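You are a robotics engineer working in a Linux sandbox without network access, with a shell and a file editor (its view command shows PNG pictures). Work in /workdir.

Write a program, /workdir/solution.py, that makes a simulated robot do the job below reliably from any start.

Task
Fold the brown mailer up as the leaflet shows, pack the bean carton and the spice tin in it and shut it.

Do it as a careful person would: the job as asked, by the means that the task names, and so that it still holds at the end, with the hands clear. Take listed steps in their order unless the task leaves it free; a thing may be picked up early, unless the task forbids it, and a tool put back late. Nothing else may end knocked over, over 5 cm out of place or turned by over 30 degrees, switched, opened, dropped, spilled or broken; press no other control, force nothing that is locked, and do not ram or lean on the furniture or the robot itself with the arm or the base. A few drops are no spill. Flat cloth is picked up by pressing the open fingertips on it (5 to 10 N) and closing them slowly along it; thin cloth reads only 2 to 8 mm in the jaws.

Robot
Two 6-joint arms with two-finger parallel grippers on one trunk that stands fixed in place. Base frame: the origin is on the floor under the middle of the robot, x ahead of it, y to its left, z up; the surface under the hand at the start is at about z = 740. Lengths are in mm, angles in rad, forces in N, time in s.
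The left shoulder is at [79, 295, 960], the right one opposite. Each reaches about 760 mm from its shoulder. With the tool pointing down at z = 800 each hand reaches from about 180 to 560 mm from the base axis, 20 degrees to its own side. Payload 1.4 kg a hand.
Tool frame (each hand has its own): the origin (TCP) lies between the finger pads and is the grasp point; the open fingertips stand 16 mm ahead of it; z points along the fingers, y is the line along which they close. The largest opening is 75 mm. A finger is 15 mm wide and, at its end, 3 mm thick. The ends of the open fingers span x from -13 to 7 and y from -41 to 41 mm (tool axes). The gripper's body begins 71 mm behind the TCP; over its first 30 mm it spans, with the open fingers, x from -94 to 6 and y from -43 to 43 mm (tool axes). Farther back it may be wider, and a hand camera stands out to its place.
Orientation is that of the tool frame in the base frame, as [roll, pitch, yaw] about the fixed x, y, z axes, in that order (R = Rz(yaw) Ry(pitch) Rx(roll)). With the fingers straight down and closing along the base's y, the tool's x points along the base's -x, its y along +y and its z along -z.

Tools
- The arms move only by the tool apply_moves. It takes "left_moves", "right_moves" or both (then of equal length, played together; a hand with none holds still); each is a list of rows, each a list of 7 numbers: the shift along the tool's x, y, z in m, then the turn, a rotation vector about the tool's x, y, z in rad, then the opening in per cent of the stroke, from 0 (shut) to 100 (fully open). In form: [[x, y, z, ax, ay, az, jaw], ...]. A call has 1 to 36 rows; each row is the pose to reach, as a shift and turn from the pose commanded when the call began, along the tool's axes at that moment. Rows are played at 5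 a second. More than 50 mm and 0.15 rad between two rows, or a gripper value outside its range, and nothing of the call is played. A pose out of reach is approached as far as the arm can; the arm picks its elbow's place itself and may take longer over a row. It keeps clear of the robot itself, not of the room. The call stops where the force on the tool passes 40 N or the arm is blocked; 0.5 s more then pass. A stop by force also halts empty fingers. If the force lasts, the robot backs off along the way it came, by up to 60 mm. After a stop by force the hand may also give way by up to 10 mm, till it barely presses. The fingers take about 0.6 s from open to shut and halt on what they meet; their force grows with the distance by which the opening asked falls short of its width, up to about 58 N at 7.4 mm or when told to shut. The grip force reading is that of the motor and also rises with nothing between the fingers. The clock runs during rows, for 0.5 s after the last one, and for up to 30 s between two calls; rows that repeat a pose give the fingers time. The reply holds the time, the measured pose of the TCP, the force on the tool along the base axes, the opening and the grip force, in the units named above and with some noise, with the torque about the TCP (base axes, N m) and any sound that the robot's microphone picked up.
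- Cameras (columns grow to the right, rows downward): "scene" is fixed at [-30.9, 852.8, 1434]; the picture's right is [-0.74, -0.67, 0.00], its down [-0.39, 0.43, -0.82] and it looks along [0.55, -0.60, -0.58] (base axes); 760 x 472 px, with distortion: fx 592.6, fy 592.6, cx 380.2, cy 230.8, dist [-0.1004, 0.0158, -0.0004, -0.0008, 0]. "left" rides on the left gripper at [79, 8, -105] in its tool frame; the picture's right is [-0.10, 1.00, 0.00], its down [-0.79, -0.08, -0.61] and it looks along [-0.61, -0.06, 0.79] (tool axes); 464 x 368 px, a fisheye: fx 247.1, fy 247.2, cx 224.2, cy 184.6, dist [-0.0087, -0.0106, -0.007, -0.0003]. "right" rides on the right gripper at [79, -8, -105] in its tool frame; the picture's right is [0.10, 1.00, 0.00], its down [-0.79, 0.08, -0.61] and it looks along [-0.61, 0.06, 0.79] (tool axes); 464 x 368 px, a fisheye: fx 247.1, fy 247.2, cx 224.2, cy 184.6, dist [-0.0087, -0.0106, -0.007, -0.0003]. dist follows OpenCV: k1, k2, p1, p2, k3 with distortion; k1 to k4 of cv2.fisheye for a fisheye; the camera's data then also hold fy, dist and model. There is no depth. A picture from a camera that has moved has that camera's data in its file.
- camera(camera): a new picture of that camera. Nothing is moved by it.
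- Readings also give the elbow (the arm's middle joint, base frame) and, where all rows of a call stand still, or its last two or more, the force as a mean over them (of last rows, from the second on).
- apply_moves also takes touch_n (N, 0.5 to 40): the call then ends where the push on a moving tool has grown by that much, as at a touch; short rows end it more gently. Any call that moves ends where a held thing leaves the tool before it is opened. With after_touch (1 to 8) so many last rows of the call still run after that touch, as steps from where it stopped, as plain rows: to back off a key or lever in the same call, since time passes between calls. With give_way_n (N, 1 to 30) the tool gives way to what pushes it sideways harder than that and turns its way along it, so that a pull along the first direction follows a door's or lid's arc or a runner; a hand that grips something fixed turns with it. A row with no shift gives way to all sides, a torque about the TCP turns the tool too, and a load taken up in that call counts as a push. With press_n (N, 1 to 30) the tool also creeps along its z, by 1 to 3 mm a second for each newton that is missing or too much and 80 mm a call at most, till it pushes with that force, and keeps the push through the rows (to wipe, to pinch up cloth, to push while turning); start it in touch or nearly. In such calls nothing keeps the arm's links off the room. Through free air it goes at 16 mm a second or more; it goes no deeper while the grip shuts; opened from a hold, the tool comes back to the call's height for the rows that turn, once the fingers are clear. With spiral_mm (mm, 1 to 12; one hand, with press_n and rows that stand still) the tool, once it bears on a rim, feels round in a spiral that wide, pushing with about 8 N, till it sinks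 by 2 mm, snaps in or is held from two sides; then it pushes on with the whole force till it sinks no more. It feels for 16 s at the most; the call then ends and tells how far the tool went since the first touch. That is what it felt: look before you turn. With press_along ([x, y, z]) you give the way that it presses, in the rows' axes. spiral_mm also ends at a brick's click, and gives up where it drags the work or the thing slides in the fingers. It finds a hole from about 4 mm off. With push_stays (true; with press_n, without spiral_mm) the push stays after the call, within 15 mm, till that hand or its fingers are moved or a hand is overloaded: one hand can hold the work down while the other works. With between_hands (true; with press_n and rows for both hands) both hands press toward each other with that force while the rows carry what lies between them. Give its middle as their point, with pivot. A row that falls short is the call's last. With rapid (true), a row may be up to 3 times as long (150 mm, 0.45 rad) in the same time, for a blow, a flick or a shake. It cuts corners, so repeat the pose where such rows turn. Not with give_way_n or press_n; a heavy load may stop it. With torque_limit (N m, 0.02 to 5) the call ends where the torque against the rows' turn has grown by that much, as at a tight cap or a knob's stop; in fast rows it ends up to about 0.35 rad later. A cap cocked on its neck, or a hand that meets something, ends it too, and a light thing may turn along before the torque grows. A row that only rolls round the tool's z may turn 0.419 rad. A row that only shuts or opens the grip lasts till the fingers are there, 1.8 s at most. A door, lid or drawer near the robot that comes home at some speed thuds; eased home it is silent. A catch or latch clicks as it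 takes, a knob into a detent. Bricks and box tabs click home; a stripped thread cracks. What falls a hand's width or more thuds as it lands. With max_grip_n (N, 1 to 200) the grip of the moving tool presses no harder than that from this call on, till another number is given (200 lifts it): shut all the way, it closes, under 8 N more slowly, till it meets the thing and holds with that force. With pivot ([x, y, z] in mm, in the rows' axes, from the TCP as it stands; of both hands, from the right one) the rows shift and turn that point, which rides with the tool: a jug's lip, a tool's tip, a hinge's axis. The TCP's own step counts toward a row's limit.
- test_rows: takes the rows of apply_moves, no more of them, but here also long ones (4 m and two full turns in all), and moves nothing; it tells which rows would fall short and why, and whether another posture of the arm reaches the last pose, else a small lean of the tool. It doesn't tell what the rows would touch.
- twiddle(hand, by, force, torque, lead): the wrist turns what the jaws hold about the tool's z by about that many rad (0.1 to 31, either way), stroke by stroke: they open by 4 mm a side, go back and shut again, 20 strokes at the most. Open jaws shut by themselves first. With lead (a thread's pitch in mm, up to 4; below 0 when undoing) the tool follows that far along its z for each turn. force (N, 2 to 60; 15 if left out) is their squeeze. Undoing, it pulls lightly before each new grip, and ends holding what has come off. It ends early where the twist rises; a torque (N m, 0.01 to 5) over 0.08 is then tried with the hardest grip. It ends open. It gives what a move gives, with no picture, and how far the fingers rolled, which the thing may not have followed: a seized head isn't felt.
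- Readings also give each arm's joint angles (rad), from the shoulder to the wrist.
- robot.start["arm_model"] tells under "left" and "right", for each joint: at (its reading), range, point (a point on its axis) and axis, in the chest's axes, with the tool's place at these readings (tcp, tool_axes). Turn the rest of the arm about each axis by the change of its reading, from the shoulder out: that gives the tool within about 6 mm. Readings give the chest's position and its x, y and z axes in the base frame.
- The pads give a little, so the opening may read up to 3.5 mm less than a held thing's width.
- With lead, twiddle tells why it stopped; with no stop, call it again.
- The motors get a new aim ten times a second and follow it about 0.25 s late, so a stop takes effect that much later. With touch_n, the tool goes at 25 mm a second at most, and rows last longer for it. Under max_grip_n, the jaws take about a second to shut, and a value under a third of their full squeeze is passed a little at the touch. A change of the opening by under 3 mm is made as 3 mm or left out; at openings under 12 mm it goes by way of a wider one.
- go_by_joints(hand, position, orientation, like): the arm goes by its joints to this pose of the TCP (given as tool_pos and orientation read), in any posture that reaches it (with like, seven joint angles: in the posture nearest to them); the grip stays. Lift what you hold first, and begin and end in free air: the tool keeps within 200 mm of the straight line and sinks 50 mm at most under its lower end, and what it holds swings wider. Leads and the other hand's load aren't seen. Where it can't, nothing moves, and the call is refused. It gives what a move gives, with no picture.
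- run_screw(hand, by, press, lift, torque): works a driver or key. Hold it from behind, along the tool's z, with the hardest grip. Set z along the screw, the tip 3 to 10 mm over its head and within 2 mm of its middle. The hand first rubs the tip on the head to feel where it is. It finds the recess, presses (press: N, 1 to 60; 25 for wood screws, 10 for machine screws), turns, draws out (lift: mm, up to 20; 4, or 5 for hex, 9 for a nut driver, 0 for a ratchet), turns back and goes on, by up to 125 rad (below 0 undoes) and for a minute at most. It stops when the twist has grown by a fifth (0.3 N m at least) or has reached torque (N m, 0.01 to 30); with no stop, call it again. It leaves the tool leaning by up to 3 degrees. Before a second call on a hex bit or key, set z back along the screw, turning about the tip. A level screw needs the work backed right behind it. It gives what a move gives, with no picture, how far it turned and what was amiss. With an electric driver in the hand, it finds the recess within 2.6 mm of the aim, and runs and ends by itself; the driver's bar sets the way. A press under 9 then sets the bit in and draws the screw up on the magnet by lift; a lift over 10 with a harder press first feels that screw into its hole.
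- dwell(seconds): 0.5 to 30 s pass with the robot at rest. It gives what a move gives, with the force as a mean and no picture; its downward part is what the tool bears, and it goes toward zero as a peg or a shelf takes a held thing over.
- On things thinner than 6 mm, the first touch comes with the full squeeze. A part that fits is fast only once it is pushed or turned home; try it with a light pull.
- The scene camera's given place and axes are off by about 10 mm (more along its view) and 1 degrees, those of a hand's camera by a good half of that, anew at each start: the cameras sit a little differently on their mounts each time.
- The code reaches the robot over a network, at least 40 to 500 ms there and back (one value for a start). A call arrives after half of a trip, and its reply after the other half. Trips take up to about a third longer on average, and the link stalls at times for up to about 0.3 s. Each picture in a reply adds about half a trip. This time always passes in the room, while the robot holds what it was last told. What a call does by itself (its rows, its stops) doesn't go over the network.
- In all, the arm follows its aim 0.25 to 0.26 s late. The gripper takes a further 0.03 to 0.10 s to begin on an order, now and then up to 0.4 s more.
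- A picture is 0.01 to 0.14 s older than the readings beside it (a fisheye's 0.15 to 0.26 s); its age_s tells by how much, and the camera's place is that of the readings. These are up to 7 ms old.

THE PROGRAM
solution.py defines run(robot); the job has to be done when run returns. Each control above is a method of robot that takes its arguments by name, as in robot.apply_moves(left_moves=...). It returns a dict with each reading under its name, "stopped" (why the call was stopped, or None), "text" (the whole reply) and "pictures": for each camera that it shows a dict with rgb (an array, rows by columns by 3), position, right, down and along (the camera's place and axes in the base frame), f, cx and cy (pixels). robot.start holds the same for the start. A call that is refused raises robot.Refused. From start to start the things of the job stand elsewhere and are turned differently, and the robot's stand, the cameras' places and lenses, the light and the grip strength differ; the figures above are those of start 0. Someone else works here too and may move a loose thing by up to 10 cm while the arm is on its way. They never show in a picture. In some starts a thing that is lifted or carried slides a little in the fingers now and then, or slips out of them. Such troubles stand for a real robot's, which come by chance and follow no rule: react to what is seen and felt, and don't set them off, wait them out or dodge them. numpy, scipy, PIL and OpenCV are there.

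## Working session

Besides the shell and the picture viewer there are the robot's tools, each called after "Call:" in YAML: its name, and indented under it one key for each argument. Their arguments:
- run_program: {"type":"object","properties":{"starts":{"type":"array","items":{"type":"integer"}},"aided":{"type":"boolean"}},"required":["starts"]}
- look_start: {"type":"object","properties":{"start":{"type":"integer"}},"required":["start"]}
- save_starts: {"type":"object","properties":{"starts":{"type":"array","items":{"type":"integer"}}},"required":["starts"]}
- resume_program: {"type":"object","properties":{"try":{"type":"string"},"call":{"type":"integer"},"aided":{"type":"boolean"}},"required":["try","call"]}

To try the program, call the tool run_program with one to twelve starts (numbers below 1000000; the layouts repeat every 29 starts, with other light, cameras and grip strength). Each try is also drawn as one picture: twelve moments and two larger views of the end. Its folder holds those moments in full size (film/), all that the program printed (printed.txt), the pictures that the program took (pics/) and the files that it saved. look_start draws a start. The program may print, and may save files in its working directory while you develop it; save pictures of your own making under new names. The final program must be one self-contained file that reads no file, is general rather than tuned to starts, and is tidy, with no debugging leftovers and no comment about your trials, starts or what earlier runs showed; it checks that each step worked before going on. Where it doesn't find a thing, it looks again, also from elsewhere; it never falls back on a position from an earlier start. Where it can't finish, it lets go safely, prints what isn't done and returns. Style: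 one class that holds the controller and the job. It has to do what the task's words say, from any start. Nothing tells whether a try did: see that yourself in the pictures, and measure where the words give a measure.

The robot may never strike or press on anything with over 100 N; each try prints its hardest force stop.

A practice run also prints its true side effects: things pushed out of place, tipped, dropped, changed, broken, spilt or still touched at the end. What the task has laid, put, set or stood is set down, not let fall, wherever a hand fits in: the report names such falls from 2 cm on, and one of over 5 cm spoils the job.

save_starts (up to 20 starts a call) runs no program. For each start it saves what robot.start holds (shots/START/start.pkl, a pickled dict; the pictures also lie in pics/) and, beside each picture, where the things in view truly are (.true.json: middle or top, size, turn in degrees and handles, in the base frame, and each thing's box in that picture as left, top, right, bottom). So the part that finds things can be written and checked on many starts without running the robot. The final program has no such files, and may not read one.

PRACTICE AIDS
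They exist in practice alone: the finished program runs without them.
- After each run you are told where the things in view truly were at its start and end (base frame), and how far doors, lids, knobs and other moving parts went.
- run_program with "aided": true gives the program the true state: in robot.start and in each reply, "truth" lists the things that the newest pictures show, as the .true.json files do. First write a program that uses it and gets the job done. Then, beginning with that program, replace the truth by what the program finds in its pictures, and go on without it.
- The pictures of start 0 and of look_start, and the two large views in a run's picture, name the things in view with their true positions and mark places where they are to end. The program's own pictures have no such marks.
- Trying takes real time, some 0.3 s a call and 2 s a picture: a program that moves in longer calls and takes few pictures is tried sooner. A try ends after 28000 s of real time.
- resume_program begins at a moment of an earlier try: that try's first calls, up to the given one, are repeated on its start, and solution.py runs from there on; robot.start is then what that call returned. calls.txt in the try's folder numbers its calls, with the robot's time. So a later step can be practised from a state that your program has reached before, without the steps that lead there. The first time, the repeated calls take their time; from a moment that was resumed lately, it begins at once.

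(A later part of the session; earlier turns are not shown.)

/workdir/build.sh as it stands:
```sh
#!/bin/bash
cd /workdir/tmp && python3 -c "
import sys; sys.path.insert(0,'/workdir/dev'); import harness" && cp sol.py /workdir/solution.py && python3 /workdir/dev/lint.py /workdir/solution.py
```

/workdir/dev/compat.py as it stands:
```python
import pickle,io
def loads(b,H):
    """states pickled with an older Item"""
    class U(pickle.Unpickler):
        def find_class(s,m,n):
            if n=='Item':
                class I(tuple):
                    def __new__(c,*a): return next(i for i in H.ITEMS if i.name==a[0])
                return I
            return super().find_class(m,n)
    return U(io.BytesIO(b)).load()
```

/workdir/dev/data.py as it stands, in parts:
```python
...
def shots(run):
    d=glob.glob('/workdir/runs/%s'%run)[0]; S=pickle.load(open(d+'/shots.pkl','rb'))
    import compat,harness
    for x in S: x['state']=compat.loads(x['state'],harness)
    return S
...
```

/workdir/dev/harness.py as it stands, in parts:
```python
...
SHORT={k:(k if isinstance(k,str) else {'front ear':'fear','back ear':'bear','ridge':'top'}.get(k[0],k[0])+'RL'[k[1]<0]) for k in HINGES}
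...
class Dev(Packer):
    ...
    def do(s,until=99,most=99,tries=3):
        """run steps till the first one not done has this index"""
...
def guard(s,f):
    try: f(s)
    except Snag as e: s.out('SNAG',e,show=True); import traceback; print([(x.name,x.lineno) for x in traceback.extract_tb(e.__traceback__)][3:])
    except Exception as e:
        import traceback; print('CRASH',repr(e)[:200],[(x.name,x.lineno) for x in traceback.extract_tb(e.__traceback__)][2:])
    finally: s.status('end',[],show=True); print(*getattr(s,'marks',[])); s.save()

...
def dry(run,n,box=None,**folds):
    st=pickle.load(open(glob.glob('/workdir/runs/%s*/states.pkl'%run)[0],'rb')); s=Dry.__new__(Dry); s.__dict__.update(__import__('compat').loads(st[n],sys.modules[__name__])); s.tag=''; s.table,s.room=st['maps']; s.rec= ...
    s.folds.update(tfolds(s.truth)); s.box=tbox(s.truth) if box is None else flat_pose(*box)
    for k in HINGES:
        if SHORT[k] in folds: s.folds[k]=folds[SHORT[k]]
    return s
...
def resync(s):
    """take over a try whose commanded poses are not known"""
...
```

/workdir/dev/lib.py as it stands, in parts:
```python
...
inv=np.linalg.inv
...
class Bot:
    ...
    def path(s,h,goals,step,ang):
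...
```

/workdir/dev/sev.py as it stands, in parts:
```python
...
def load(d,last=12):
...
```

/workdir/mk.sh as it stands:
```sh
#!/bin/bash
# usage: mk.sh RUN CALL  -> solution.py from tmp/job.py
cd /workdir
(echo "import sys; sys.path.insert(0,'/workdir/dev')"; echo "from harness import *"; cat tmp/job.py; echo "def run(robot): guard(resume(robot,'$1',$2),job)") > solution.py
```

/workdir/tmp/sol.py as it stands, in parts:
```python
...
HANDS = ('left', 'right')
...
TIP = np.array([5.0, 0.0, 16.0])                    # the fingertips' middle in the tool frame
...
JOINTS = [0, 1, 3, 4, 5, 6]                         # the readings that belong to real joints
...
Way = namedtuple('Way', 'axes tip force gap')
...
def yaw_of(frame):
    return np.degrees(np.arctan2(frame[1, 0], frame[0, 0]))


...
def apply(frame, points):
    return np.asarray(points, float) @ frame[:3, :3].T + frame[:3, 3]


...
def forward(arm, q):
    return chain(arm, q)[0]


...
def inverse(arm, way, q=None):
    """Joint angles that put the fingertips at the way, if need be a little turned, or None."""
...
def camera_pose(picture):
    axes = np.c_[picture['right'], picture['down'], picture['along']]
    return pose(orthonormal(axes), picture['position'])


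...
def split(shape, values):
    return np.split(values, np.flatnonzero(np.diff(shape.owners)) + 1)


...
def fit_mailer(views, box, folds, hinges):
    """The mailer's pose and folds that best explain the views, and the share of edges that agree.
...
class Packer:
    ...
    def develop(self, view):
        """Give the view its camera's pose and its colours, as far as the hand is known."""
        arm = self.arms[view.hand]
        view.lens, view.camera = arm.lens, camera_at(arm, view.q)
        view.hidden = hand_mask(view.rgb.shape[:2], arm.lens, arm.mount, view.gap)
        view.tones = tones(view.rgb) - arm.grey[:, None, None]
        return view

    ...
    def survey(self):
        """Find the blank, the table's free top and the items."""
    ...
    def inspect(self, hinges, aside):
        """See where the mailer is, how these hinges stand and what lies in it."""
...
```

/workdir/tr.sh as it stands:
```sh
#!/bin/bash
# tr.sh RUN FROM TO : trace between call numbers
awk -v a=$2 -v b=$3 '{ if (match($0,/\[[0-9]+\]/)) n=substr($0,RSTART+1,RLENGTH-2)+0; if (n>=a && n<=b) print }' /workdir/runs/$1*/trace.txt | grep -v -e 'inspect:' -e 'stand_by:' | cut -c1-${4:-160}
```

View /workdir/tmp/m.png

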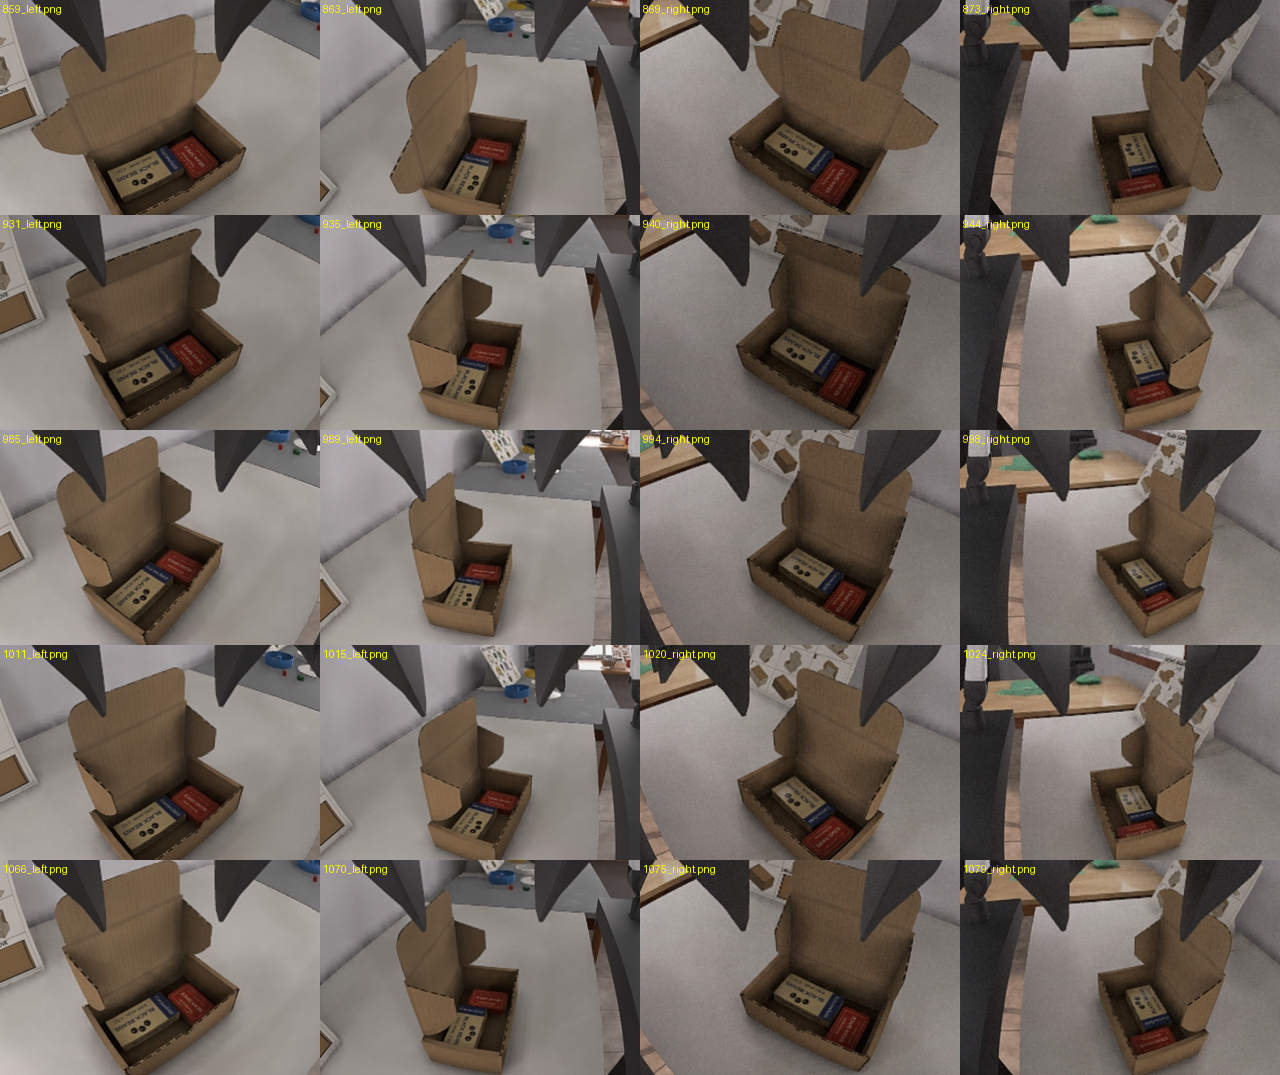

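```bash
cd /workdir; cat > solution.py <<'E'
import sys; sys.path.insert(0,'/workdir/dev')
from harness import *
def job(s):
    s.survey(); s.do(until=16); s.chop=('fold_flap',); s.do(until=17,most=3)
def run(robot): guard(Dev(robot), job)
E
```

```text
(no output)
```

Call:
run_program:
  starts: [313]
  aided: true

```text
start 313: the program ran to its end; ended at 1491 s after 873 calls; force stops 0; side effects: none; picture: runs/179_start313/film.png
truly, at the start (base frame, mm): brown mailer middle [366.0, -16.0, 741.0], turned -141.0 degrees; bean carton middle [372.0, 425.0, 751.0], turned 151.0 degrees; brown mailer inside top [369.0, -19.0, 743.0], turned -141.0 degrees; spice tin middle [383.0, -421.0, 749.0], turned -23.0 degrees; brown mailer right back ear middle [327.0, -170.0, 741.0], turned to 0.0 degrees (shut 90.0, open 0.0); brown mailer right outer wall middle [260.0, -103.0, 741.0], turned to 0.0 degrees (shut 90.0, open 0.0); brown mailer right wall top middle [231.0, -127.0, 741.0], turned to 0.0 degrees (shut 90.0, open 0.0); brown mailer right inner wall middle [203.0, -150.0, 741.0], turned to 0.0 degrees (shut 90.0, open 0.0); brown mailer back wall middle [427.0, -90.0, 741.0], turned to -0.0 degrees (shut 90.0, open 0.0); brown mailer right lid wing middle [396.0, -237.0, 741.0], turned to 0.0 degrees (shut 90.0, open 0.0); brown mailer right front ear middle [208.0, -24.0, 741.0], turned to -0.0 degrees (shut 90.0, open 0.0); brown mailer lid middle [486.0, -162.0, 741.0], turned to -0.0 degrees (shut 90.0, open 0.0); brown mailer front wall middle [306.0, 58.0, 741.0], turned to 0.0 degrees (shut 90.0, open 0.0); brown mailer left back ear middle [525.0, -8.0, 741.0], turned to 0.0 degrees (shut 90.0, open 0.0); brown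 mailer tuck flap middle [544.0, -232.0, 741.0], turned to -0.0 degrees (shut 90.0, open 0.0); brown mailer left outer wall middle [473.0, 71.0, 741.0], turned to 0.0 degrees (shut 90.0, open 0.0)
truly, at the end (base frame, mm): brown mailer middle [417.0, -1.0, 741.0], turned -88.0 degrees; bean carton middle [429.0, 28.0, 754.0], turned 91.0 degrees; brown mailer inside top [421.0, -1.0, 743.0], turned -88.0 degrees; spice tin middle [418.0, -56.0, 752.0], turned 2.0 degrees; brown mailer tuck flap middle [442.0, 0.0, 936.0], turned to 73.2 degrees (shut 90.0, open 0.0); brown mailer right lid wing middle [454.0, -94.0, 869.0], turned to 83.8 degrees (shut 90.0, open 0.0); brown mailer right wall top middle [421.0, -101.0, 810.0], turned to 89.4 degrees (shut 90.0, open 0.0); brown mailer lid middle [475.0, 2.0, 869.0], turned to 3.1 degrees (shut 90.0, open 0.0); brown mailer left wall top middle [413.0, 99.0, 810.0], turned to 88.5 degrees (shut 90.0, open 0.0); brown mailer left lid wing middle [447.0, 87.0, 869.0], turned to 103.6 degrees (shut 90.0, open 0.0); brown mailer right outer wall middle [421.0, -104.0, 776.0], turned to 89.6 degrees (shut 90.0, open 0.0); brown mailer right inner wall middle [421.0, -97.0, 776.0], turned to 90.0 degrees (shut 90.0, open 0.0); brown mailer left outer wall middle [413.0, 103.0, 776.0], turned to 89.6 degrees (shut 90.0, open 0.0); brown mailer front wall middle [355.0, -3.0, 775.0], turned to 89.5 degrees (shut 90.0, open 0.0); brown mailer left inner wall middle [413.0, 96.0, 776.0], turned to 90.9 degrees (shut 90.0, open 0.0); brown mailer back wall middle [479.0, 2.0, 776.0], turned to 90.1 degrees (shut 90.0, open 0.0)
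truly, parts that move: brown mailer right back ear turns from 90 (shut) to 0 (open) degrees: 0 at the start, -28.6 to 164.5 on the way, 89.5 at the end; brown mailer right outer wall turns from 90 (shut) to 0 (open) degrees: 0 at the start, 0 to 90.4 on the way, 89.6 at the end; brown mailer right wall top turns from 90 (shut) to 0 (open) degrees: 0 at the start, 0 to 99.8 on the way, 89.4 at the end; brown mailer right inner wall turns from 90 (shut) to 0 (open) degrees: 0 at the start, -1.5 to 110.2 on the way, 90 at the end; brown mailer back wall turns from 90 (shut) to 0 (open) degrees: -0 at the start, -0 to 149 on the way, 90.1 at the end; brown mailer right lid wing turns from 90 (shut) to 0 (open) degrees: 0 at the start, 0 to 159.2 on the way, 83.8 at the end; brown mailer right front ear turns from 90 (shut) to 0 (open) degrees: -0 at the start, -59.3 to 147 on the way, 89.5 at the end; brown mailer lid turns from 90 (shut) to 0 (open) degrees: -0 at the start, -29.7 to 44.3 on the way, 3.1 at the end
[873] end | 417 -1 741 -88 bearR=90 outerR=90 topR=89 innerR=90 back=90 wingR=84 fearR=90 lid=3 front=90 bearL=90 tuck=73 outerL=90 wingL=104 fearL=90 topL=88 innerL=91
16:804
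```

```bash
cd /workdir; ./build.sh >/dev/null; ./tr.sh 179_start313 795 875 190; ls runs/178_start313; sed -n '805,880p' runs/178_start313/calls.txt | awk '{printf "%s:%s:%s ",$1,$2,substr($4,1,3)}'
```

```text
[797] view_mailer:1224 r(-27 -68 267.6) F(-3 -1 -2) g75.0/0 | 
[798] view_mailer:1225 r(-27 -68 267.6) F(-2 -2 -2) g75.0/0 | 
[801] view_mailer:1224 r(-137 -64 302.6) F(1 1 -0) g75.0/0 | 
[802] view_mailer:1225 r(-136 -65 303.3) F(1 1 -0) g75.0/0 | 
[804] track | 
   seen off (1 -2 -0.8) lid 5/4 tin ton
== 16 fold the flaps of the lid [804]
[805] clamp_lid:1799 r(-181 52 197.0) F(0 -1 1) g49.9/0 | 
[806] clamp_lid:1800 r(-75 53 137.4) F(-1 -1 1) g49.9/0 | 
[807] clamp_lid:1801 r(-73 55 138.6) F(-0 -2 1) g2.1/59 | 414 0 741 -91 
[808] fold_flap:1774 l(177 75 148.5) F(-1 -3 -1) | 
[809] fold_flap:1775 l(136 79 119.1) F(1 0 1) | 
[810] fold_flap:1778 l(133 43 116.7) F(1 4 -0) | 412 1 742 -89 wingL=27
[811] fold_flap:1778 l(125 30 116.6) F(5 5 -0) g7.8/0 | 411 1 742 -89 wingL=46
[812] fold_flap:1778 l(113 33 116.8) F(2 -2 1) g37.3/0 | wingL=72
[813] fold_flap:1778 l(98 42 117.8) F(1 -4 1) g61.9/0 | wingL=92
[814] fold_flap:1778 l(82 46 117.8) F(2 -0 0) g61.9/0 | 411 1 742 -90 wingL=116
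[815] fold_flap:1778 l(74 51 119.2) F(2 -0 1) g61.9/0 | wingL=128
[816] fold_flap:1780 l(68 38 114.2) F(2 3 -2) g35.6/0 | 412 1 742 -91 wingL=132
[817] fold_flap:1780 l(61 44 114.5) F(2 -4 1) g25.3/0 | 411 0 742 -90 wingL=151
[818] fold_flap:1780 l(55 48 114.7) F(1 -4 1) g17.5/0 | 412 0 741 -90 wingL=164
[819] fold_flaps:2037 l(72 50 129.2) F(-3 -0 -3) g10.8/2 | 412 1 742 -90 
[820] fold_flaps:2038 l(72 50 127.9) F(0 -4 1) g5.5/52 | 411 1 741 -90 wingL=172
[821] unclamp_lid:1808 r(-73 54 138.9) F(-2 3 3) g2.1/60 | 411 1 742 -90 
[822] unclamp_lid:1809 r(-74 54 137.2) F(-0 2 0) g49.7/0 | 412 1 741 -89 
[823] unclamp_lid:1810 r(-179 52 196.4) F(1 0 -1) g49.7/0 | 412 0 741 -89 lid=4
[824] fold_flap:1774 r(174 73 146.2) F(-0 0 2) | 412 0 742 -89 
[825] fold_flap:1775 r(134 79 117.9) F(1 -0 2) | 412 0 741 -89 
[826] fold_flap:1778 r(130 44 118.3) F(0 5 -1) | 411 0 742 -90 wingR=32
[827] fold_flap:1778 r(122 29 117.2) F(2 4 -0) g7.8/0 | 410 -1 742 -90 wingR=53
[828] fold_flap:1778 r(111 33 117.1) F(2 0 1) g36.8/0 | 411 -1 742 -90 wingR=72
[829] fold_flap:1778 r(96 41 118.1) F(2 -3 0) g62.3/0 | wingR=89
[830] fold_flap:1778 r(79 47 118.5) F(2 -1 2) g62.3/0 | 411 0 742 -89 wingR=109
[831] fold_flap:1778 r(72 50 118.8) F(2 -1 0) g62.3/1 | 410 1 742 -89 wingR=118
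[832] fold_flap:1780 r(67 43 115.8) F(3 4 -1) g35.4/1 | 411 1 742 -88 wingR=127
[833] fold_flap:1780 r(59 48 113.9) F(2 -1 2) g24.6/1 | 412 3 741 -89 wingR=145
[834] fold_flap:1780 r(55 53 114.5) F(2 -3 1) g16.3/1 | 413 3 741 -89 wingR=159
[835] leave_flap:1784 r(70 50 117.8) F(-0 -1 -2) g56.4/0 | 413 2 741 -89 wingR=119
[836] leave_flap:1785 r(122 55 120.1) F(0 -0 -1) g62.3/0 | wingR=84
[837] leave_flap:1786 r(180 52 160.3) F(-1 1 -2) g62.3/0 | 413 2 742 -89 
[838] fold_flap:1774 r(66 63 264.5) F(0 -1 1) | 414 2 741 -88 
[839] fold_flap:1775 r(31 72 229.5) F(0 0 1) | 
[840] fold_flap:1778 r(32 30 225.7) F(1 6 1) | 418 1 742 -91 tilt 1 lid=7 tuck=22
[841] fold_flap:1778 r(33 17 212.5) F(0 4 5) g7.6/0 | 416 3 742 -93 lid=9 tuck=47
[842] fold_flap:1778 r(34 17 195.9) F(-0 -1 3) g37.0/0 | 413 1 742 -91 lid=6 tuck=81
[843] fold_flap:1778 r(34 29 183.0) F(1 -5 1) g61.6/0 | 414 0 742 -89 tuck=95
[844] fold_flap:1778 r(35 42 169.9) F(-0 -1 4) g61.6/1 | 414 -1 741 -88 lid=4 tuck=112
[845] fold_flap:1778 r(36 47 164.1) F(-0 -3 3) g61.6/1 | 415 -1 741 -88 tuck=120
[846] fold_flap:1780 r(30 40 161.2) F(2 4 4) g39.6/2 | 416 0 742 -88 tuck=129
[847] fold_flap:1780 r(30 40 161.3) F(2 3 3) g39.6/2 | 
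[848] fold_flap:1780 r(30 40 161.3) F(2 4 2) g39.6/3 | 416 0 741 -88 
[849] leave_flap:1784 r(31 46 165.0) F(0 -4 1) g56.6/1 | 416 0 742 -88 tuck=121
[850] leave_flap:1785 r(31 54 216.1) F(-1 2 -1) g61.4/0 | 417 0 741 -87 tuck=73
[851] leave_flap:1786 r(79 49 266.4) F(-1 0 -2) g61.4/0 | 
[853] leave_flap:1784 l(71 50 116.7) F(1 -0 1) g55.9/0 | 417 -1 741 -88 wingL=127
[854] leave_flap:1785 l(125 56 121.1) F(-1 -0 -2) g62.1/0 | wingL=104
[855] leave_flap:1786 l(182 50 161.6) F(-1 -0 -1) g62.1/0 | 
[857] view_mailer:1224 l(29 -63 263.8) F(-1 2 1) g75.0/0 | 
[858] view_mailer:1225 l(29 -63 263.8) F(-1 1 1) g75.0/0 | 
[861] view_mailer:1224 l(134 -63 302.4) F(-1 3 2) g75.0/0 | 
[862] view_mailer:1225 l(133 -63 302.5) F(-1 3 1) g75.0/0 | 
[866] view_mailer:1224 r(-30 -70 262.9) F(-2 -3 -2) g74.5/0 | 
[867] view_mailer:1225 r(-30 -70 263.2) F(-3 -2 -2) g74.5/0 | 
[870] view_mailer:1224 r(-140 -65 298.1) F(-0 -0 -1) g74.5/0 | 
[871] view_mailer:1225 r(-140 -65 298.0) F(1 0 -0) g74.5/0 | 
[873] track | 
   seen off (2 -1 -0.2) wingR 84/84 lid 4/3 tuck 72/73 wingL 106/104 tin ton
[873] end | 417 -1 741 -88 bearR=90 outerR=90 topR=89 innerR=90 back=90 wingR=84 fearR=90 lid=3 front=90 bearL=90 tuck=73 outerL=90 wingL=104 fearL=90 topL=88 innerL=91
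calls.txt
film
film.png
pics
printed.txt
solution.py
805:1386.0:app 806:1387.0:app 807:1388.1:dwe 808:1388.2:cam 809:1390.7:app 810:1391.7:app 811:1392.8:dwe 812:1392.9:cam 813:1397.1:app 814:1399.1:app 815:1401.7:app 816:1406.6:app 817:1408.0:app 818:1409.8:app 819:1411.7:app 820:1413.1:app 821:1414.3:app 822:1415.6:app 823:1416.7:app 824:1418.3:app 825:1419.7:app 826:1421.1:app 827:1422.5:app 828:1424.2:app 829:1425.0:app 830:1426.6:app 831:1428.4:app 832:1430.0:app 833:1431.5:app 834:1433.4:app 835:1434.8:app 836:1436.0:app 837:1437.2:app 838:1438.4:app 839:1439.4:app 840:1441.0:app 841:1442.5:app 842:1443.9:app 843:1445.1:app 844:1446.7:app 845:1447.9:app 846:1450.8:app 847:1452.2:app 848:1454.3:app 849:1455.9:app 850:1457.3:app 851:1458.5:app 852:1459.7:app 853:1460.9:app 854:1463.0:app 855:1463.8:app 856:1465.0:app 857:1466.2:app 858:1467.4:app 859:1469.0:app 860:1470.3:app 861:1474.7:app 862:1475.9:app 863:1477.6:app 864:1478.8:app 865:1479.8:app 866:1484.5:app 867:1485.5:app 868:1486.6:dwe 869:1486.7:cam 870:1489.2:app 871:1490.2:app 872:1491.3:dwe 873:1491.4:cam 874:1495.5:app 875:1499.2:app 876:1500.2:app 877:1501.3:dwe 878:1501.4:cam 879:1503.9:app 880:1504.9:app 
```

```bash
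cd /workdir; sed -n 1,121p src/40_look.py; grep -n "def fit_mailer" -B2 -A60 src/25_track.py; cat runs/178_start313/pics/931_left.json | head -c 700
```

```text
    # ---- Looking

    def view(self, hand):
        """A picture from the hand at rest."""
        self.call('dwell', seconds=.5)
        return self.develop(SimpleNamespace(hand=hand, rgb=self.picture(hand)['rgb'],
                                            q=self.read_joints(hand), gap=self.read_gap(hand)))

    def develop(self, view):
        """Give the view its camera's pose and its colours, as far as the hand is known."""
        arm = self.arms[view.hand]
        view.lens, view.camera = arm.lens, camera_at(arm, view.q)
        view.hidden = hand_mask(view.rgb.shape[:2], arm.lens, arm.mount, view.gap)
        view.tones = tones(view.rgb) - arm.grey[:, None, None]
        return view

    def calibrate(self, views):
        """Learn from views of the flat blank where it lies and where the hands truly are."""
        def arms_with(change):
            return {hand: corrected(self.arms[hand], own)
                    for hand, own in zip(HANDS, np.split(change[3:], 2))}

        def arrange(change):
            arms, blank = arms_with(change), nudged(box, *change[:3]) @ pose(origin=1.5 * UP)
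            return ([(arm.lens, [inv(arm.mount)]) for arm in arms.values()]
                    + [(arms[view.hand].lens, [inv(camera_at(arms[view.hand], view.q)) @ blank])
                       for view in views])

        sights = []
        for hand, arm in self.arms.items():
            own = [view for view in views if view.hand == hand]
            sights.append(finger_sight(own))
            change, _ = fit_edges(sights[-1:], lambda change: [(arm.lens, [inv(twist(change) @ arm.mount)])],
                                  MOUNT_SPREAD, (28, 14, 7, 3))
            arm.mount = twist(change) @ arm.mount
            arm.grey = arm.grey + table_tone([self.develop(view) for view in own])
        views = [self.develop(view) for view in views]
        box, _ = best_poses(plan_scores(plan_evidence(views, 'brown'), BLANK))[0]
        sights += [(likeness(view, 'brown'), MAILER) for view in views]
        change, agreed = fit_edges(sights, arrange, np.r_[30, 30, 6, ARM_SPREAD, ARM_SPREAD],
                                   (36, 24, 16, 10, 6, 3, 3))
        self.box, self.arms = nudged(box, *change[:3]), arms_with(change)
        return agreed

    def look_around(self, hand, spots):
        """Views from spots that are given for the left hand."""
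        side, views = 1 if hand == 'left' else -1, []
        for x, y, z, azimuth, tilt in spots:
            self.jump(hand, Way(aim(side * azimuth, tilt), vec(x, side * y, z), np.zeros(3), None))
            views.append(self.view(hand))
        self.stand_by(hand)
        return views

    def stand_by(self, hand):
        self.jump(hand, Way(aim(0, 0), vec(310, 330 if hand == 'left' else -330, 940), np.zeros(3), None))

    def survey(self):
        """Find the blank, the table's free top and the items."""
        self.stand_by('right')
        for _ in range(3):
            arms = deepcopy(self.arms)
            views = [view for hand in HANDS for view in self.look_around(hand, SURVEY)]
            if self.calibrate(views) > .6:
                break
            for hand in HANDS:
                self.arms[hand] = arms[hand]
                self.arms[hand].told = self.read_pose(hand)
        else:
            raise Snag('the blank is not to be seen')
        for hand in HANDS:
            self.settle(hand)
        self.map_table([self.develop(view) for view in views])
        self.choose_places()

    def map_table(self, views):
        """Find the items, and chart how far the table's edges and the furniture are."""
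        table, self.edge = bare_table(views, covered([self.box], BLANK))
        ahead = PLAN[..., 0] - self.edge
        self.area = self.top = grown(table, 130) & (ahead > -20)
        for item in ITEMS:
            self.places[item] = self.locate(item, views, self.area)
            if self.places[item] is not None:
                table = table | grown(covered([self.places[item]], [footprint(item)]), 45)
        holes = cv2.connectedComponents(np.uint8(table == 0))[1]
        table = table | (np.bincount(holes.ravel())[holes] < 1200)
        self.table, self.top = depth_in(table & (ahead > 0)), grown(table, 35)
        self.room = depth_in(table | (ahead < 70)) - depth_in((table == 0) & (ahead >= 70))

    def locate(self, item, views, area):
        """Where the item lies on this area, or None; its colour alone counts only on the table's top."""
        place = find_print(views, area) if item == CARTON else None
        return find_block(item, views, area & self.top) if place is None else place

    def vantage(self, hand, target, offset):
        """A way from which the camera, about the offset from the target, has it in clear view."""
        arm = self.arms[hand]
        for drop, share in product((0, 30, 60), np.linspace(0, 1, 9)):
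            spot = target + offset - drop * UP
            spot = spot + share * (vec(310, arm.points[0, 1], spot[2]) - spot)
            ray = target - spot
            axes = aim(np.degrees(np.arctan2(ray[1], ray[0])),
                       np.degrees(np.arctan2(norm(ray[:2]), -ray[2])) - 16)
            way = Way(axes, spot + axes @ (TIP - arm.mount[:3, 3]), np.zeros(3), STROKE)
            if self.reaches(hand, way, .12):
                return way
        raise Snag('there is no place to look from')

    def view_mailer(self, aside):
        """Views of the whole mailer from both sides, from this far aside of the usual spots."""
        points = apply(self.box, placed(MAILER, list(panel_frames(self.folds).values())))
        middle, views = (points.min(0) + points.max(0)) / 2, []
        for hand, side in zip(HANDS, SIDES):
            self.stand_by(HANDS[side > 0])
            for x, y, z in ((-170, 90, 360), (-100, 260, 375)):
                offset = vec(max(x - aside, 250 - middle[0]), side * (y + aside), TABLE + z - middle[2])
                self.jump(hand, self.vantage(hand, middle, offset))
                self.play({hand: [shifted(self.arms[hand].way, self.arms[hand].shift)]}, hold=1)
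                views.append(self.view(hand))
        return views

63-
64-
65:def fit_mailer(views, box, folds, hinges):
66-    """The mailer's pose and folds that best explain the views, and the share of edges that agree.
67-
68-    It may lie a hand's width from the box given; of its folds, only the hinges named may differ.
69-    """
70-    def unpack(state):
71-        return nudged(box, *state[:3] * (1, 1, .3)), confined({**folds, **dict(zip(hinges, state[3:]))})
72-
73-    def framed(state):
74-        place, angles = unpack(state)
75-        return place @ np.array(list(panel_frames(angles).values()))
76-
77-    def score(state):
78-        frames = framed(state)
79-        doubt = 3 * np.minimum(np.abs(state - expected)[3:], 40).sum()
80-        return sum(support(clue, frames) for clue in evidence) - doubt
81-
82-    def bent(angles):
83-        return np.r_[state[:3], [angles.get(name, old) for name, old in zip(hinges, state[3:])]]
84-
85-    def arrange(change):
86-        frames = framed(state + change)
87-        return [(clue.lens, clue.inward @ frames) for clue in evidence]
88-
89-    evidence, expected = list(map(clues, views)), vec(0, 0, 0, *map(folds.get, hinges))
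90-    shifts, bends = np.split(np.eye(len(expected)), [3])
91-    grid = product((-70, 0, 70), (-70, 0, 70), range(-140, 141, 70))
92-    state = max((expected + shift @ shifts for shift in grid), key=score)
93-    state = climb(score, state, shifts, (24, 12, 6))
94-    for side in SIDES:
95-        state = max([state] + [bent(dict(zip(side_wall(side), angles))) for angles in ROLLS], key=score)
96-    moves = [*shifts, *bends] + [bends[hinges.index(PANELS[name][0])] - bend
97-                                 for name, bend in zip(hinges, bends) if PANELS[name][0] in hinges]
98-    for sizes in ((6, 3), (3, 1.5)):
99-        for name in hinges:
100-            state = max([state] + [bent({name: angle}) for angle in range(-30, 125, 5)], key=score)
101-        state = climb(score, state, moves, sizes)
102-    change, agreed = fit_edges([(likeness(view, 'brown'), MAILER) for view in views], arrange,
103-                               np.full(len(state), 5.0), (8, 5, 3, 3))
104-    return *unpack(state + change), agreed
105-
106-
107-def shown_inside(colour, view, box):
108-    """How many square mm of the colour the view shows in the open box."""
109-    opening, square = (project(view.lens, apply(inv(view.camera) @ box, points)) for points in (
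110-        sampled(PANELS['floor'][3] * .9) + 66 * UP, [(0, 0, 22), (10, 0, 22), (10, 10, 22), (0, 10, 22)]))
111-    coloured = likeness(view, colour)[painted(view.hidden.shape, [opening]) > 0] > .6
112-    return 100 * coloured.sum() / cv2.contourArea(np.float32(square))
{"position": [267.4, 91.8, 1098.5], "right": [0.5508, 0.8339, 0.0367], "down": [0.4777, -0.351, 0.8054], "along": [0.6844, -0.4262, -0.5917], "f": 247.1, "cx": 224.2, "cy": 184.6, "fy": 247.2, "dist": [-0.0087, -0.0106, -0.007, -0.0003], "model": "fisheye", "age_s": 0.195}
```

```bash
cd /workdir; cat > tmp/t313.py <<'E'
import sys,pickle,glob,json,os,time
sys.path.insert(0,'/workdir/dev'); os.chdir('/workdir/tmp')
from harness import *
from PIL import Image
s=dry('179_start313',804)
print(s.box[:3,3],yaw_of(s.box))
start={h:json.load(open(glob.glob('/workdir/runs/178_start313/pics/0*_%s.json'%h)[0])) for h in HANDS} if glob.glob('/workdir/runs/178_start313/pics/0*_left.json') else None
sh=pickle.load(open('/workdir/runs/179_start313/shots.pkl','rb'))
import compat,harness
# read-camera pose -> joints: use shots of 179 to get the nominal mount
def nominal(h):
    x=[t for t in sh if t['cam']==h][-1]; d=compat.loads(x['state'],harness); r=d['reply']
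    q=np.array(r[h+'_joint angles'])[JOINTS]
    return inv(forward(s.arms[h],q))@camera_pose(x['pic']),q
NM={h:nominal(h) for h in HANDS}
def view(n,h):
    j=json.load(open('/workdir/runs/178_start313/pics/%d_%s.json'%(n,h)))
    T=camera_pose(j)@inv(NM[h][0])
    q=inverse(s.arms[h],Way(T[:3,:3],apply(T,TIP),np.zeros(3),75),NM[h][1])
    return s.develop(SimpleNamespace(hand=h,rgb=np.array(Image.open('/workdir/runs/178_start313/pics/%d_%s.png'%(n,h)).convert('RGB')),q=q,gap=75))
top=['lid','tuck',('wing',1),('wing',-1)]
G=[(859,863,869,873),(931,935,940,944),(985,989,994,998),(1011,1015,1020,1024),(1066,1070,1075,1079),(1091,1095,1100,1104),(1147,1151,1156,1160),(1203,1207,1212,1216),(1228,1233,1238,1242)]
box=s.box; folds=dict(s.folds)
for k,g in enumerate(G):
    V=[view(n,h) for n,h in zip(g,('left','left','right','right'))]
    flap=k in (1,2,4,6,7)
    if flap: folds.update({'tuck':68,('wing',1):100,('wing',-1):100})
    hinges=top if flap else ['lid'] if k==0 else ['front','back','lid']
    box,folds,ag=fit_mailer(V,box,folds,hinges)
    print(g,box[:2,3],'%.1f'%yaw_of(box),{SHORT[n]:round(folds[n]) for n in top+['back']},'%.2f'%ag,flush=True)
    folds.update(back=89.7,front=89.7)
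E
python3 tmp/t313.py
```

```text
[415.   0. 740.] -90.0
(859, 863, 869, 873) [415.  -5.] -91.5 {'lid': 4, 'tuck': 0, 'wingR': 0, 'wingL': 0, 'back': 90} 0.69
(931, 935, 940, 944) [419.  -7.] -89.7 {'lid': 4, 'tuck': 31, 'wingR': 86, 'wingL': 105, 'back': 90} 0.70
(985, 989, 994, 998) [433.  -9.] -82.6 {'lid': 2, 'tuck': 2, 'wingR': 85, 'wingL': 104, 'back': 90} 0.73
(1011, 1015, 1020, 1024) [411.   0.] -93.3 {'lid': 2, 'tuck': 2, 'wingR': 85, 'wingL': 104, 'back': 90} 0.72
(1066, 1070, 1075, 1079) [424.  -5.] -86.6 {'lid': 1, 'tuck': 1, 'wingR': 86, 'wingL': 105, 'back': 90} 0.70
(1091, 1095, 1100, 1104) [410.   1.] -93.4 {'lid': 1, 'tuck': 1, 'wingR': 86, 'wingL': 105, 'back': 90} 0.69
(1147, 1151, 1156, 1160) [423.  -2.] -86.7 {'lid': 0, 'tuck': 0, 'wingR': 86, 'wingL': 104, 'back': 90} 0.73
(1203, 1207, 1212, 1216) [439.  -1.] -79.5 {'lid': 0, 'tuck': -2, 'wingR': 85, 'wingL': 105, 'back': 90} 0.70
(1228, 1233, 1238, 1242) [413.   0.] -93.3 {'lid': 1, 'tuck': -2, 'wingR': 85, 'wingL': 105, 'back': 90} 0.72
```

```bash
cd /workdir; python3 - <<'E'
import glob,os,json
for run in ('178_start313','179_start313'):
    fs=sorted(glob.glob('runs/%s/pics/*.json'%run),key=lambda f:int(os.path.basename(f).split('_')[0]))
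    fs=[f for f in fs if 'true' not in f and int(os.path.basename(f).split('_')[0])>640]
    print(run)
    for h in ('left','right'):
        print(h,' '.join('%s:%.0f'%(os.path.basename(f).split('_')[0],json.load(open(f))['position'][2]) for f in fs if h in f))
E
grep "land" runs/179_start313/trace.txt | tr '\n' ';' | sed 's/  */ /g'; grep -n "== 1[345]" runs/179_start313/trace.txt; ./tr.sh 179_start313 655 690 150
```

```text
178_start313
left 709:1101 713:1113 734:1099 738:1113 784:1099 788:1112 802:888 817:946 833:1097 837:1112 859:1098 863:1111 931:1098 935:1111 985:1099 989:1112 1011:1098 1015:1112 1066:1100 1070:1111 1091:1098 1095:1111 1147:1100 1151:1111 1203:1101 1207:1111 1228:1097 1233:1112
right 718:1090 722:1108 744:1090 748:1107 753:857 768:924 793:1090 797:1107 842:1089 846:1107 869:1090 873:1107 940:1095 944:1108 994:1097 998:1110 1020:1097 1024:1109 1075:1094 1079:1109 1100:1095 1104:1108 1156:1095 1160:1109 1212:1094 1216:1109 1238:1097 1242:1110
179_start313
left 702:1102 706:1113 727:1099 731:1113 776:1099 780:1113 794:891 810:949 826:1098 830:1112 852:1098 857:1112 923:1098 927:1112
right 642:1107 711:1090 715:1106 737:1091 741:1107 746:853 760:923 785:1090 789:1105 835:1089 839:1105 862:1090 866:1105 932:1090 936:1105
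 land right 4.4 [-2. 2. 11.]; land left 0.2 [-3. -2. 10.]; land left -1.4 [-1. 2. 12.]; land right 6.7 [-5. -1. 11.]; land left -3.1 [-1. 2. 12.]; land right 5.4 [-1. 1. 10.]; land left -3.8 [-3. 3. 7.]; land right 5.3 [-4. 0. 12.]; land left -2.0 [-3. 5. 11.]; land left -3.9 [-1. 5. 11.]; land left -3.1 [-3. 4. 8.]; land right 2.7 [-4. -2. 12.]; land left -1.6 [-3. 1. 9.]; land right 3.6 [-5. -3. 13.]; land right 4.3 [-4. -2. 14.]; land left -0.2 [-4. 0. 15.]; land right 3.1 [-3. -3. 11.]; land left -2.3 [-2. 2. 11.]; land right 4.6 [-4. 1. 11.]; land left -1.7 [-2. 2. 9.]; land right 5.8 [-8. 2. 13.]; land left -0.3 [-3. -0. 11.];494:== 13 pack the spice tin [682]
529:== 14 pack the bean carton [729]
564:== 15 stand the lid up [778]
[655] view_mailer:1225 r(138 -59 303.0) F(-1 1 1) g74.8/0 | 
[657] track | 
   seen off (1 -2 -0.3) bearR 90/90 outerR 90/90 topR 90/90 innerR 90/90 back 90/89 fearR 90/90 front 90/89
== 12 set the box straight [657]
[659] carry:1465 r(27 -64 108.4) F(2 -4 0) g35.6/0 | 
[660] carry:1466 r(27 -65 40.1) F(0 -1 1) g35.6/0 | 
[661] carry:1467 r(27 -63 38.5) F(0 -0 1) g2.5/21 | 441 3 742 -88 
[662] carry:1474 r(21 -86 39.9) F(-2 3 -1) g2.5/22 | 420 3 742 -92 
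[663] carry:1476 r(28 -66 35.4) F(2 -2 1) g35.6/0 | 420 3 741 -92 
[664] carry:1477 r(28 -63 106.7) F(-0 0 -1) g35.6/0 | 
[666] view_mailer:1224 l(-21 -58 272.8) F(-3 -3 -2) g75.0/0 | 
[667] view_mailer:1225 l(-21 -58 272.8) F(-2 -3 -2) g75.0/0 | 
[670] view_mailer:1224 l(-125 -61 307.4) F(1 4 1) g75.0/0 | 
[671] view_mailer:1225 l(-125 -61 307.5) F(1 3 1) g75.0/0 | 
[675] view_mailer:1224 r(34 -64 269.4) F(0 -0 0) g74.5/0 | 
[676] view_mailer:1225 r(34 -64 269.4) F(1 -0 0) g74.5/0 | 
[679] view_mailer:1224 r(143 -53 303.2) F(-2 2 2) g74.5/0 | 
[680] view_mailer:1225 r(143 -53 303.7) F(-1 3 2) g74.5/0 | 
[682] track | 
   seen off (2 -1 -0.6) back 90/89 lid -3/-1 front 90/90
== 13 pack the spice tin [682]
[684] pick:1663 r(438 135 55.4) F(-0 -1 2) g74.5/0 | 
[685] pick:1664 r(438 135 55.5) F(-0 -2 1) g74.5/0 | 
[688] grasp:1685 r(439 135 37.6) F(0 0 2) g74.5/0 | 
[689] grasp:1685 r(440 139 29.3) F(-1 -3 0) g74.5/0 | 
[690] grasp:1687 r(440 138 6.0) F(0 -3 2) g74.5/0 | 
   land right 5.8 [-8.  2. 13.]
```

```bash
cd /workdir; cat > tmp/job.py <<'E'
def job(s):
    resync(s); s.inspect(['lid'],0); s.do(until=17,most=2)
E
./mk.sh 179_start313 804
```

```text
(no output)
```

Call:
resume_program:
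  try: "178_start313"
  call: 812
  aided: true

```text
start 313: the program ran to its end; ended at 1611 s after 133 calls; force stops 0; side effects: none; picture: runs/180_start313/film.png
truly, at the start (base frame, mm): brown mailer middle [366.0, -16.0, 741.0], turned -141.0 degrees; bean carton middle [372.0, 425.0, 751.0], turned 151.0 degrees; brown mailer inside top [369.0, -19.0, 743.0], turned -141.0 degrees; spice tin middle [383.0, -421.0, 749.0], turned -23.0 degrees; brown mailer right back ear middle [327.0, -170.0, 741.0], turned to 0.0 degrees (shut 90.0, open 0.0); brown mailer right outer wall middle [260.0, -103.0, 741.0], turned to 0.0 degrees (shut 90.0, open 0.0); brown mailer right wall top middle [231.0, -127.0, 741.0], turned to 0.0 degrees (shut 90.0, open 0.0); brown mailer right inner wall middle [203.0, -150.0, 741.0], turned to 0.0 degrees (shut 90.0, open 0.0); brown mailer back wall middle [427.0, -90.0, 741.0], turned to -0.0 degrees (shut 90.0, open 0.0); brown mailer right lid wing middle [396.0, -237.0, 741.0], turned to 0.0 degrees (shut 90.0, open 0.0); brown mailer right front ear middle [208.0, -24.0, 741.0], turned to -0.0 degrees (shut 90.0, open 0.0); brown mailer lid middle [486.0, -162.0, 741.0], turned to -0.0 degrees (shut 90.0, open 0.0); brown mailer front wall middle [306.0, 58.0, 741.0], turned to 0.0 degrees (shut 90.0, open 0.0); brown mailer left back ear middle [525.0, -8.0, 741.0], turned to 0.0 degrees (shut 90.0, open 0.0); brown mailer tuck flap middle [544.0, -232.0, 741.0], turned to -0.0 degrees (shut 90.0, open 0.0); brown mailer left outer wall middle [473.0, 71.0, 741.0], turned to 0.0 degrees (shut 90.0, open 0.0)
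truly, at the end (base frame, mm): brown mailer middle [421.0, -5.0, 741.0], turned -87.0 degrees; bean carton middle [436.0, 24.0, 754.0], turned 92.0 degrees; brown mailer inside top [425.0, -5.0, 743.0], turned -87.0 degrees; spice tin middle [421.0, -61.0, 752.0], turned 3.0 degrees; brown mailer tuck flap middle [448.0, -3.0, 938.0], turned to 69.7 degrees (shut 90.0, open 0.0); brown mailer right lid wing middle [459.0, -97.0, 869.0], turned to 86.5 degrees (shut 90.0, open 0.0); brown mailer right wall top middle [426.0, -105.0, 810.0], turned to 88.9 degrees (shut 90.0, open 0.0); brown mailer lid middle [480.0, -2.0, 869.0], turned to 2.3 degrees (shut 90.0, open 0.0); brown mailer left wall top middle [416.0, 95.0, 810.0], turned to 88.0 degrees (shut 90.0, open 0.0); brown mailer right outer wall middle [426.0, -108.0, 776.0], turned to 89.6 degrees (shut 90.0, open 0.0); brown mailer right inner wall middle [426.0, -101.0, 776.0], turned to 90.5 degrees (shut 90.0, open 0.0); brown mailer left lid wing middle [451.0, 83.0, 869.0], turned to 103.6 degrees (shut 90.0, open 0.0); brown mailer left outer wall middle [416.0, 99.0, 776.0], turned to 89.6 degrees (shut 90.0, open 0.0); brown mailer front wall middle [359.0, -8.0, 775.0], turned to 89.5 degrees (shut 90.0, open 0.0); brown mailer left inner wall middle [416.0, 91.0, 776.0], turned to 91.4 degrees (shut 90.0, open 0.0); brown mailer back wall middle [482.0, -2.0, 776.0], turned to 90.1 degrees (shut 90.0, open 0.0)
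truly, parts that move: brown mailer right back ear turns from 90 (shut) to 0 (open) degrees: 0 at the start, -26.9 to 163.6 on the way, 89.5 at the end; brown mailer right outer wall turns from 90 (shut) to 0 (open) degrees: 0 at the start, 0 to 90.4 on the way, 89.6 at the end; brown mailer right wall top turns from 90 (shut) to 0 (open) degrees: 0 at the start, 0 to 99.8 on the way, 88.9 at the end; brown mailer right inner wall turns from 90 (shut) to 0 (open) degrees: 0 at the start, -1.3 to 109.9 on the way, 90.5 at the end; brown mailer back wall turns from 90 (shut) to 0 (open) degrees: -0 at the start, -0 to 148.2 on the way, 90.1 at the end; brown mailer right lid wing turns from 90 (shut) to 0 (open) degrees: 0 at the start, -0.2 to 161.8 on the way, 86.5 at the end; brown mailer right front ear turns from 90 (shut) to 0 (open) degrees: -0 at the start, -60.2 to 148.1 on the way, 89.5 at the end; brown mailer lid turns from 90 (shut) to 0 (open) degrees: -0 at the start, -29.5 to 44.5 on the way, 2.3 at the end
[937] end | 421 -5 741 -87 bearR=90 outerR=90 topR=89 innerR=90 back=90 wingR=86 fearR=90 lid=2 front=90 bearL=90 tuck=70 outerL=90 wingL=104 fearL=90 topL=88 innerL=91
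16:825 16:894
```

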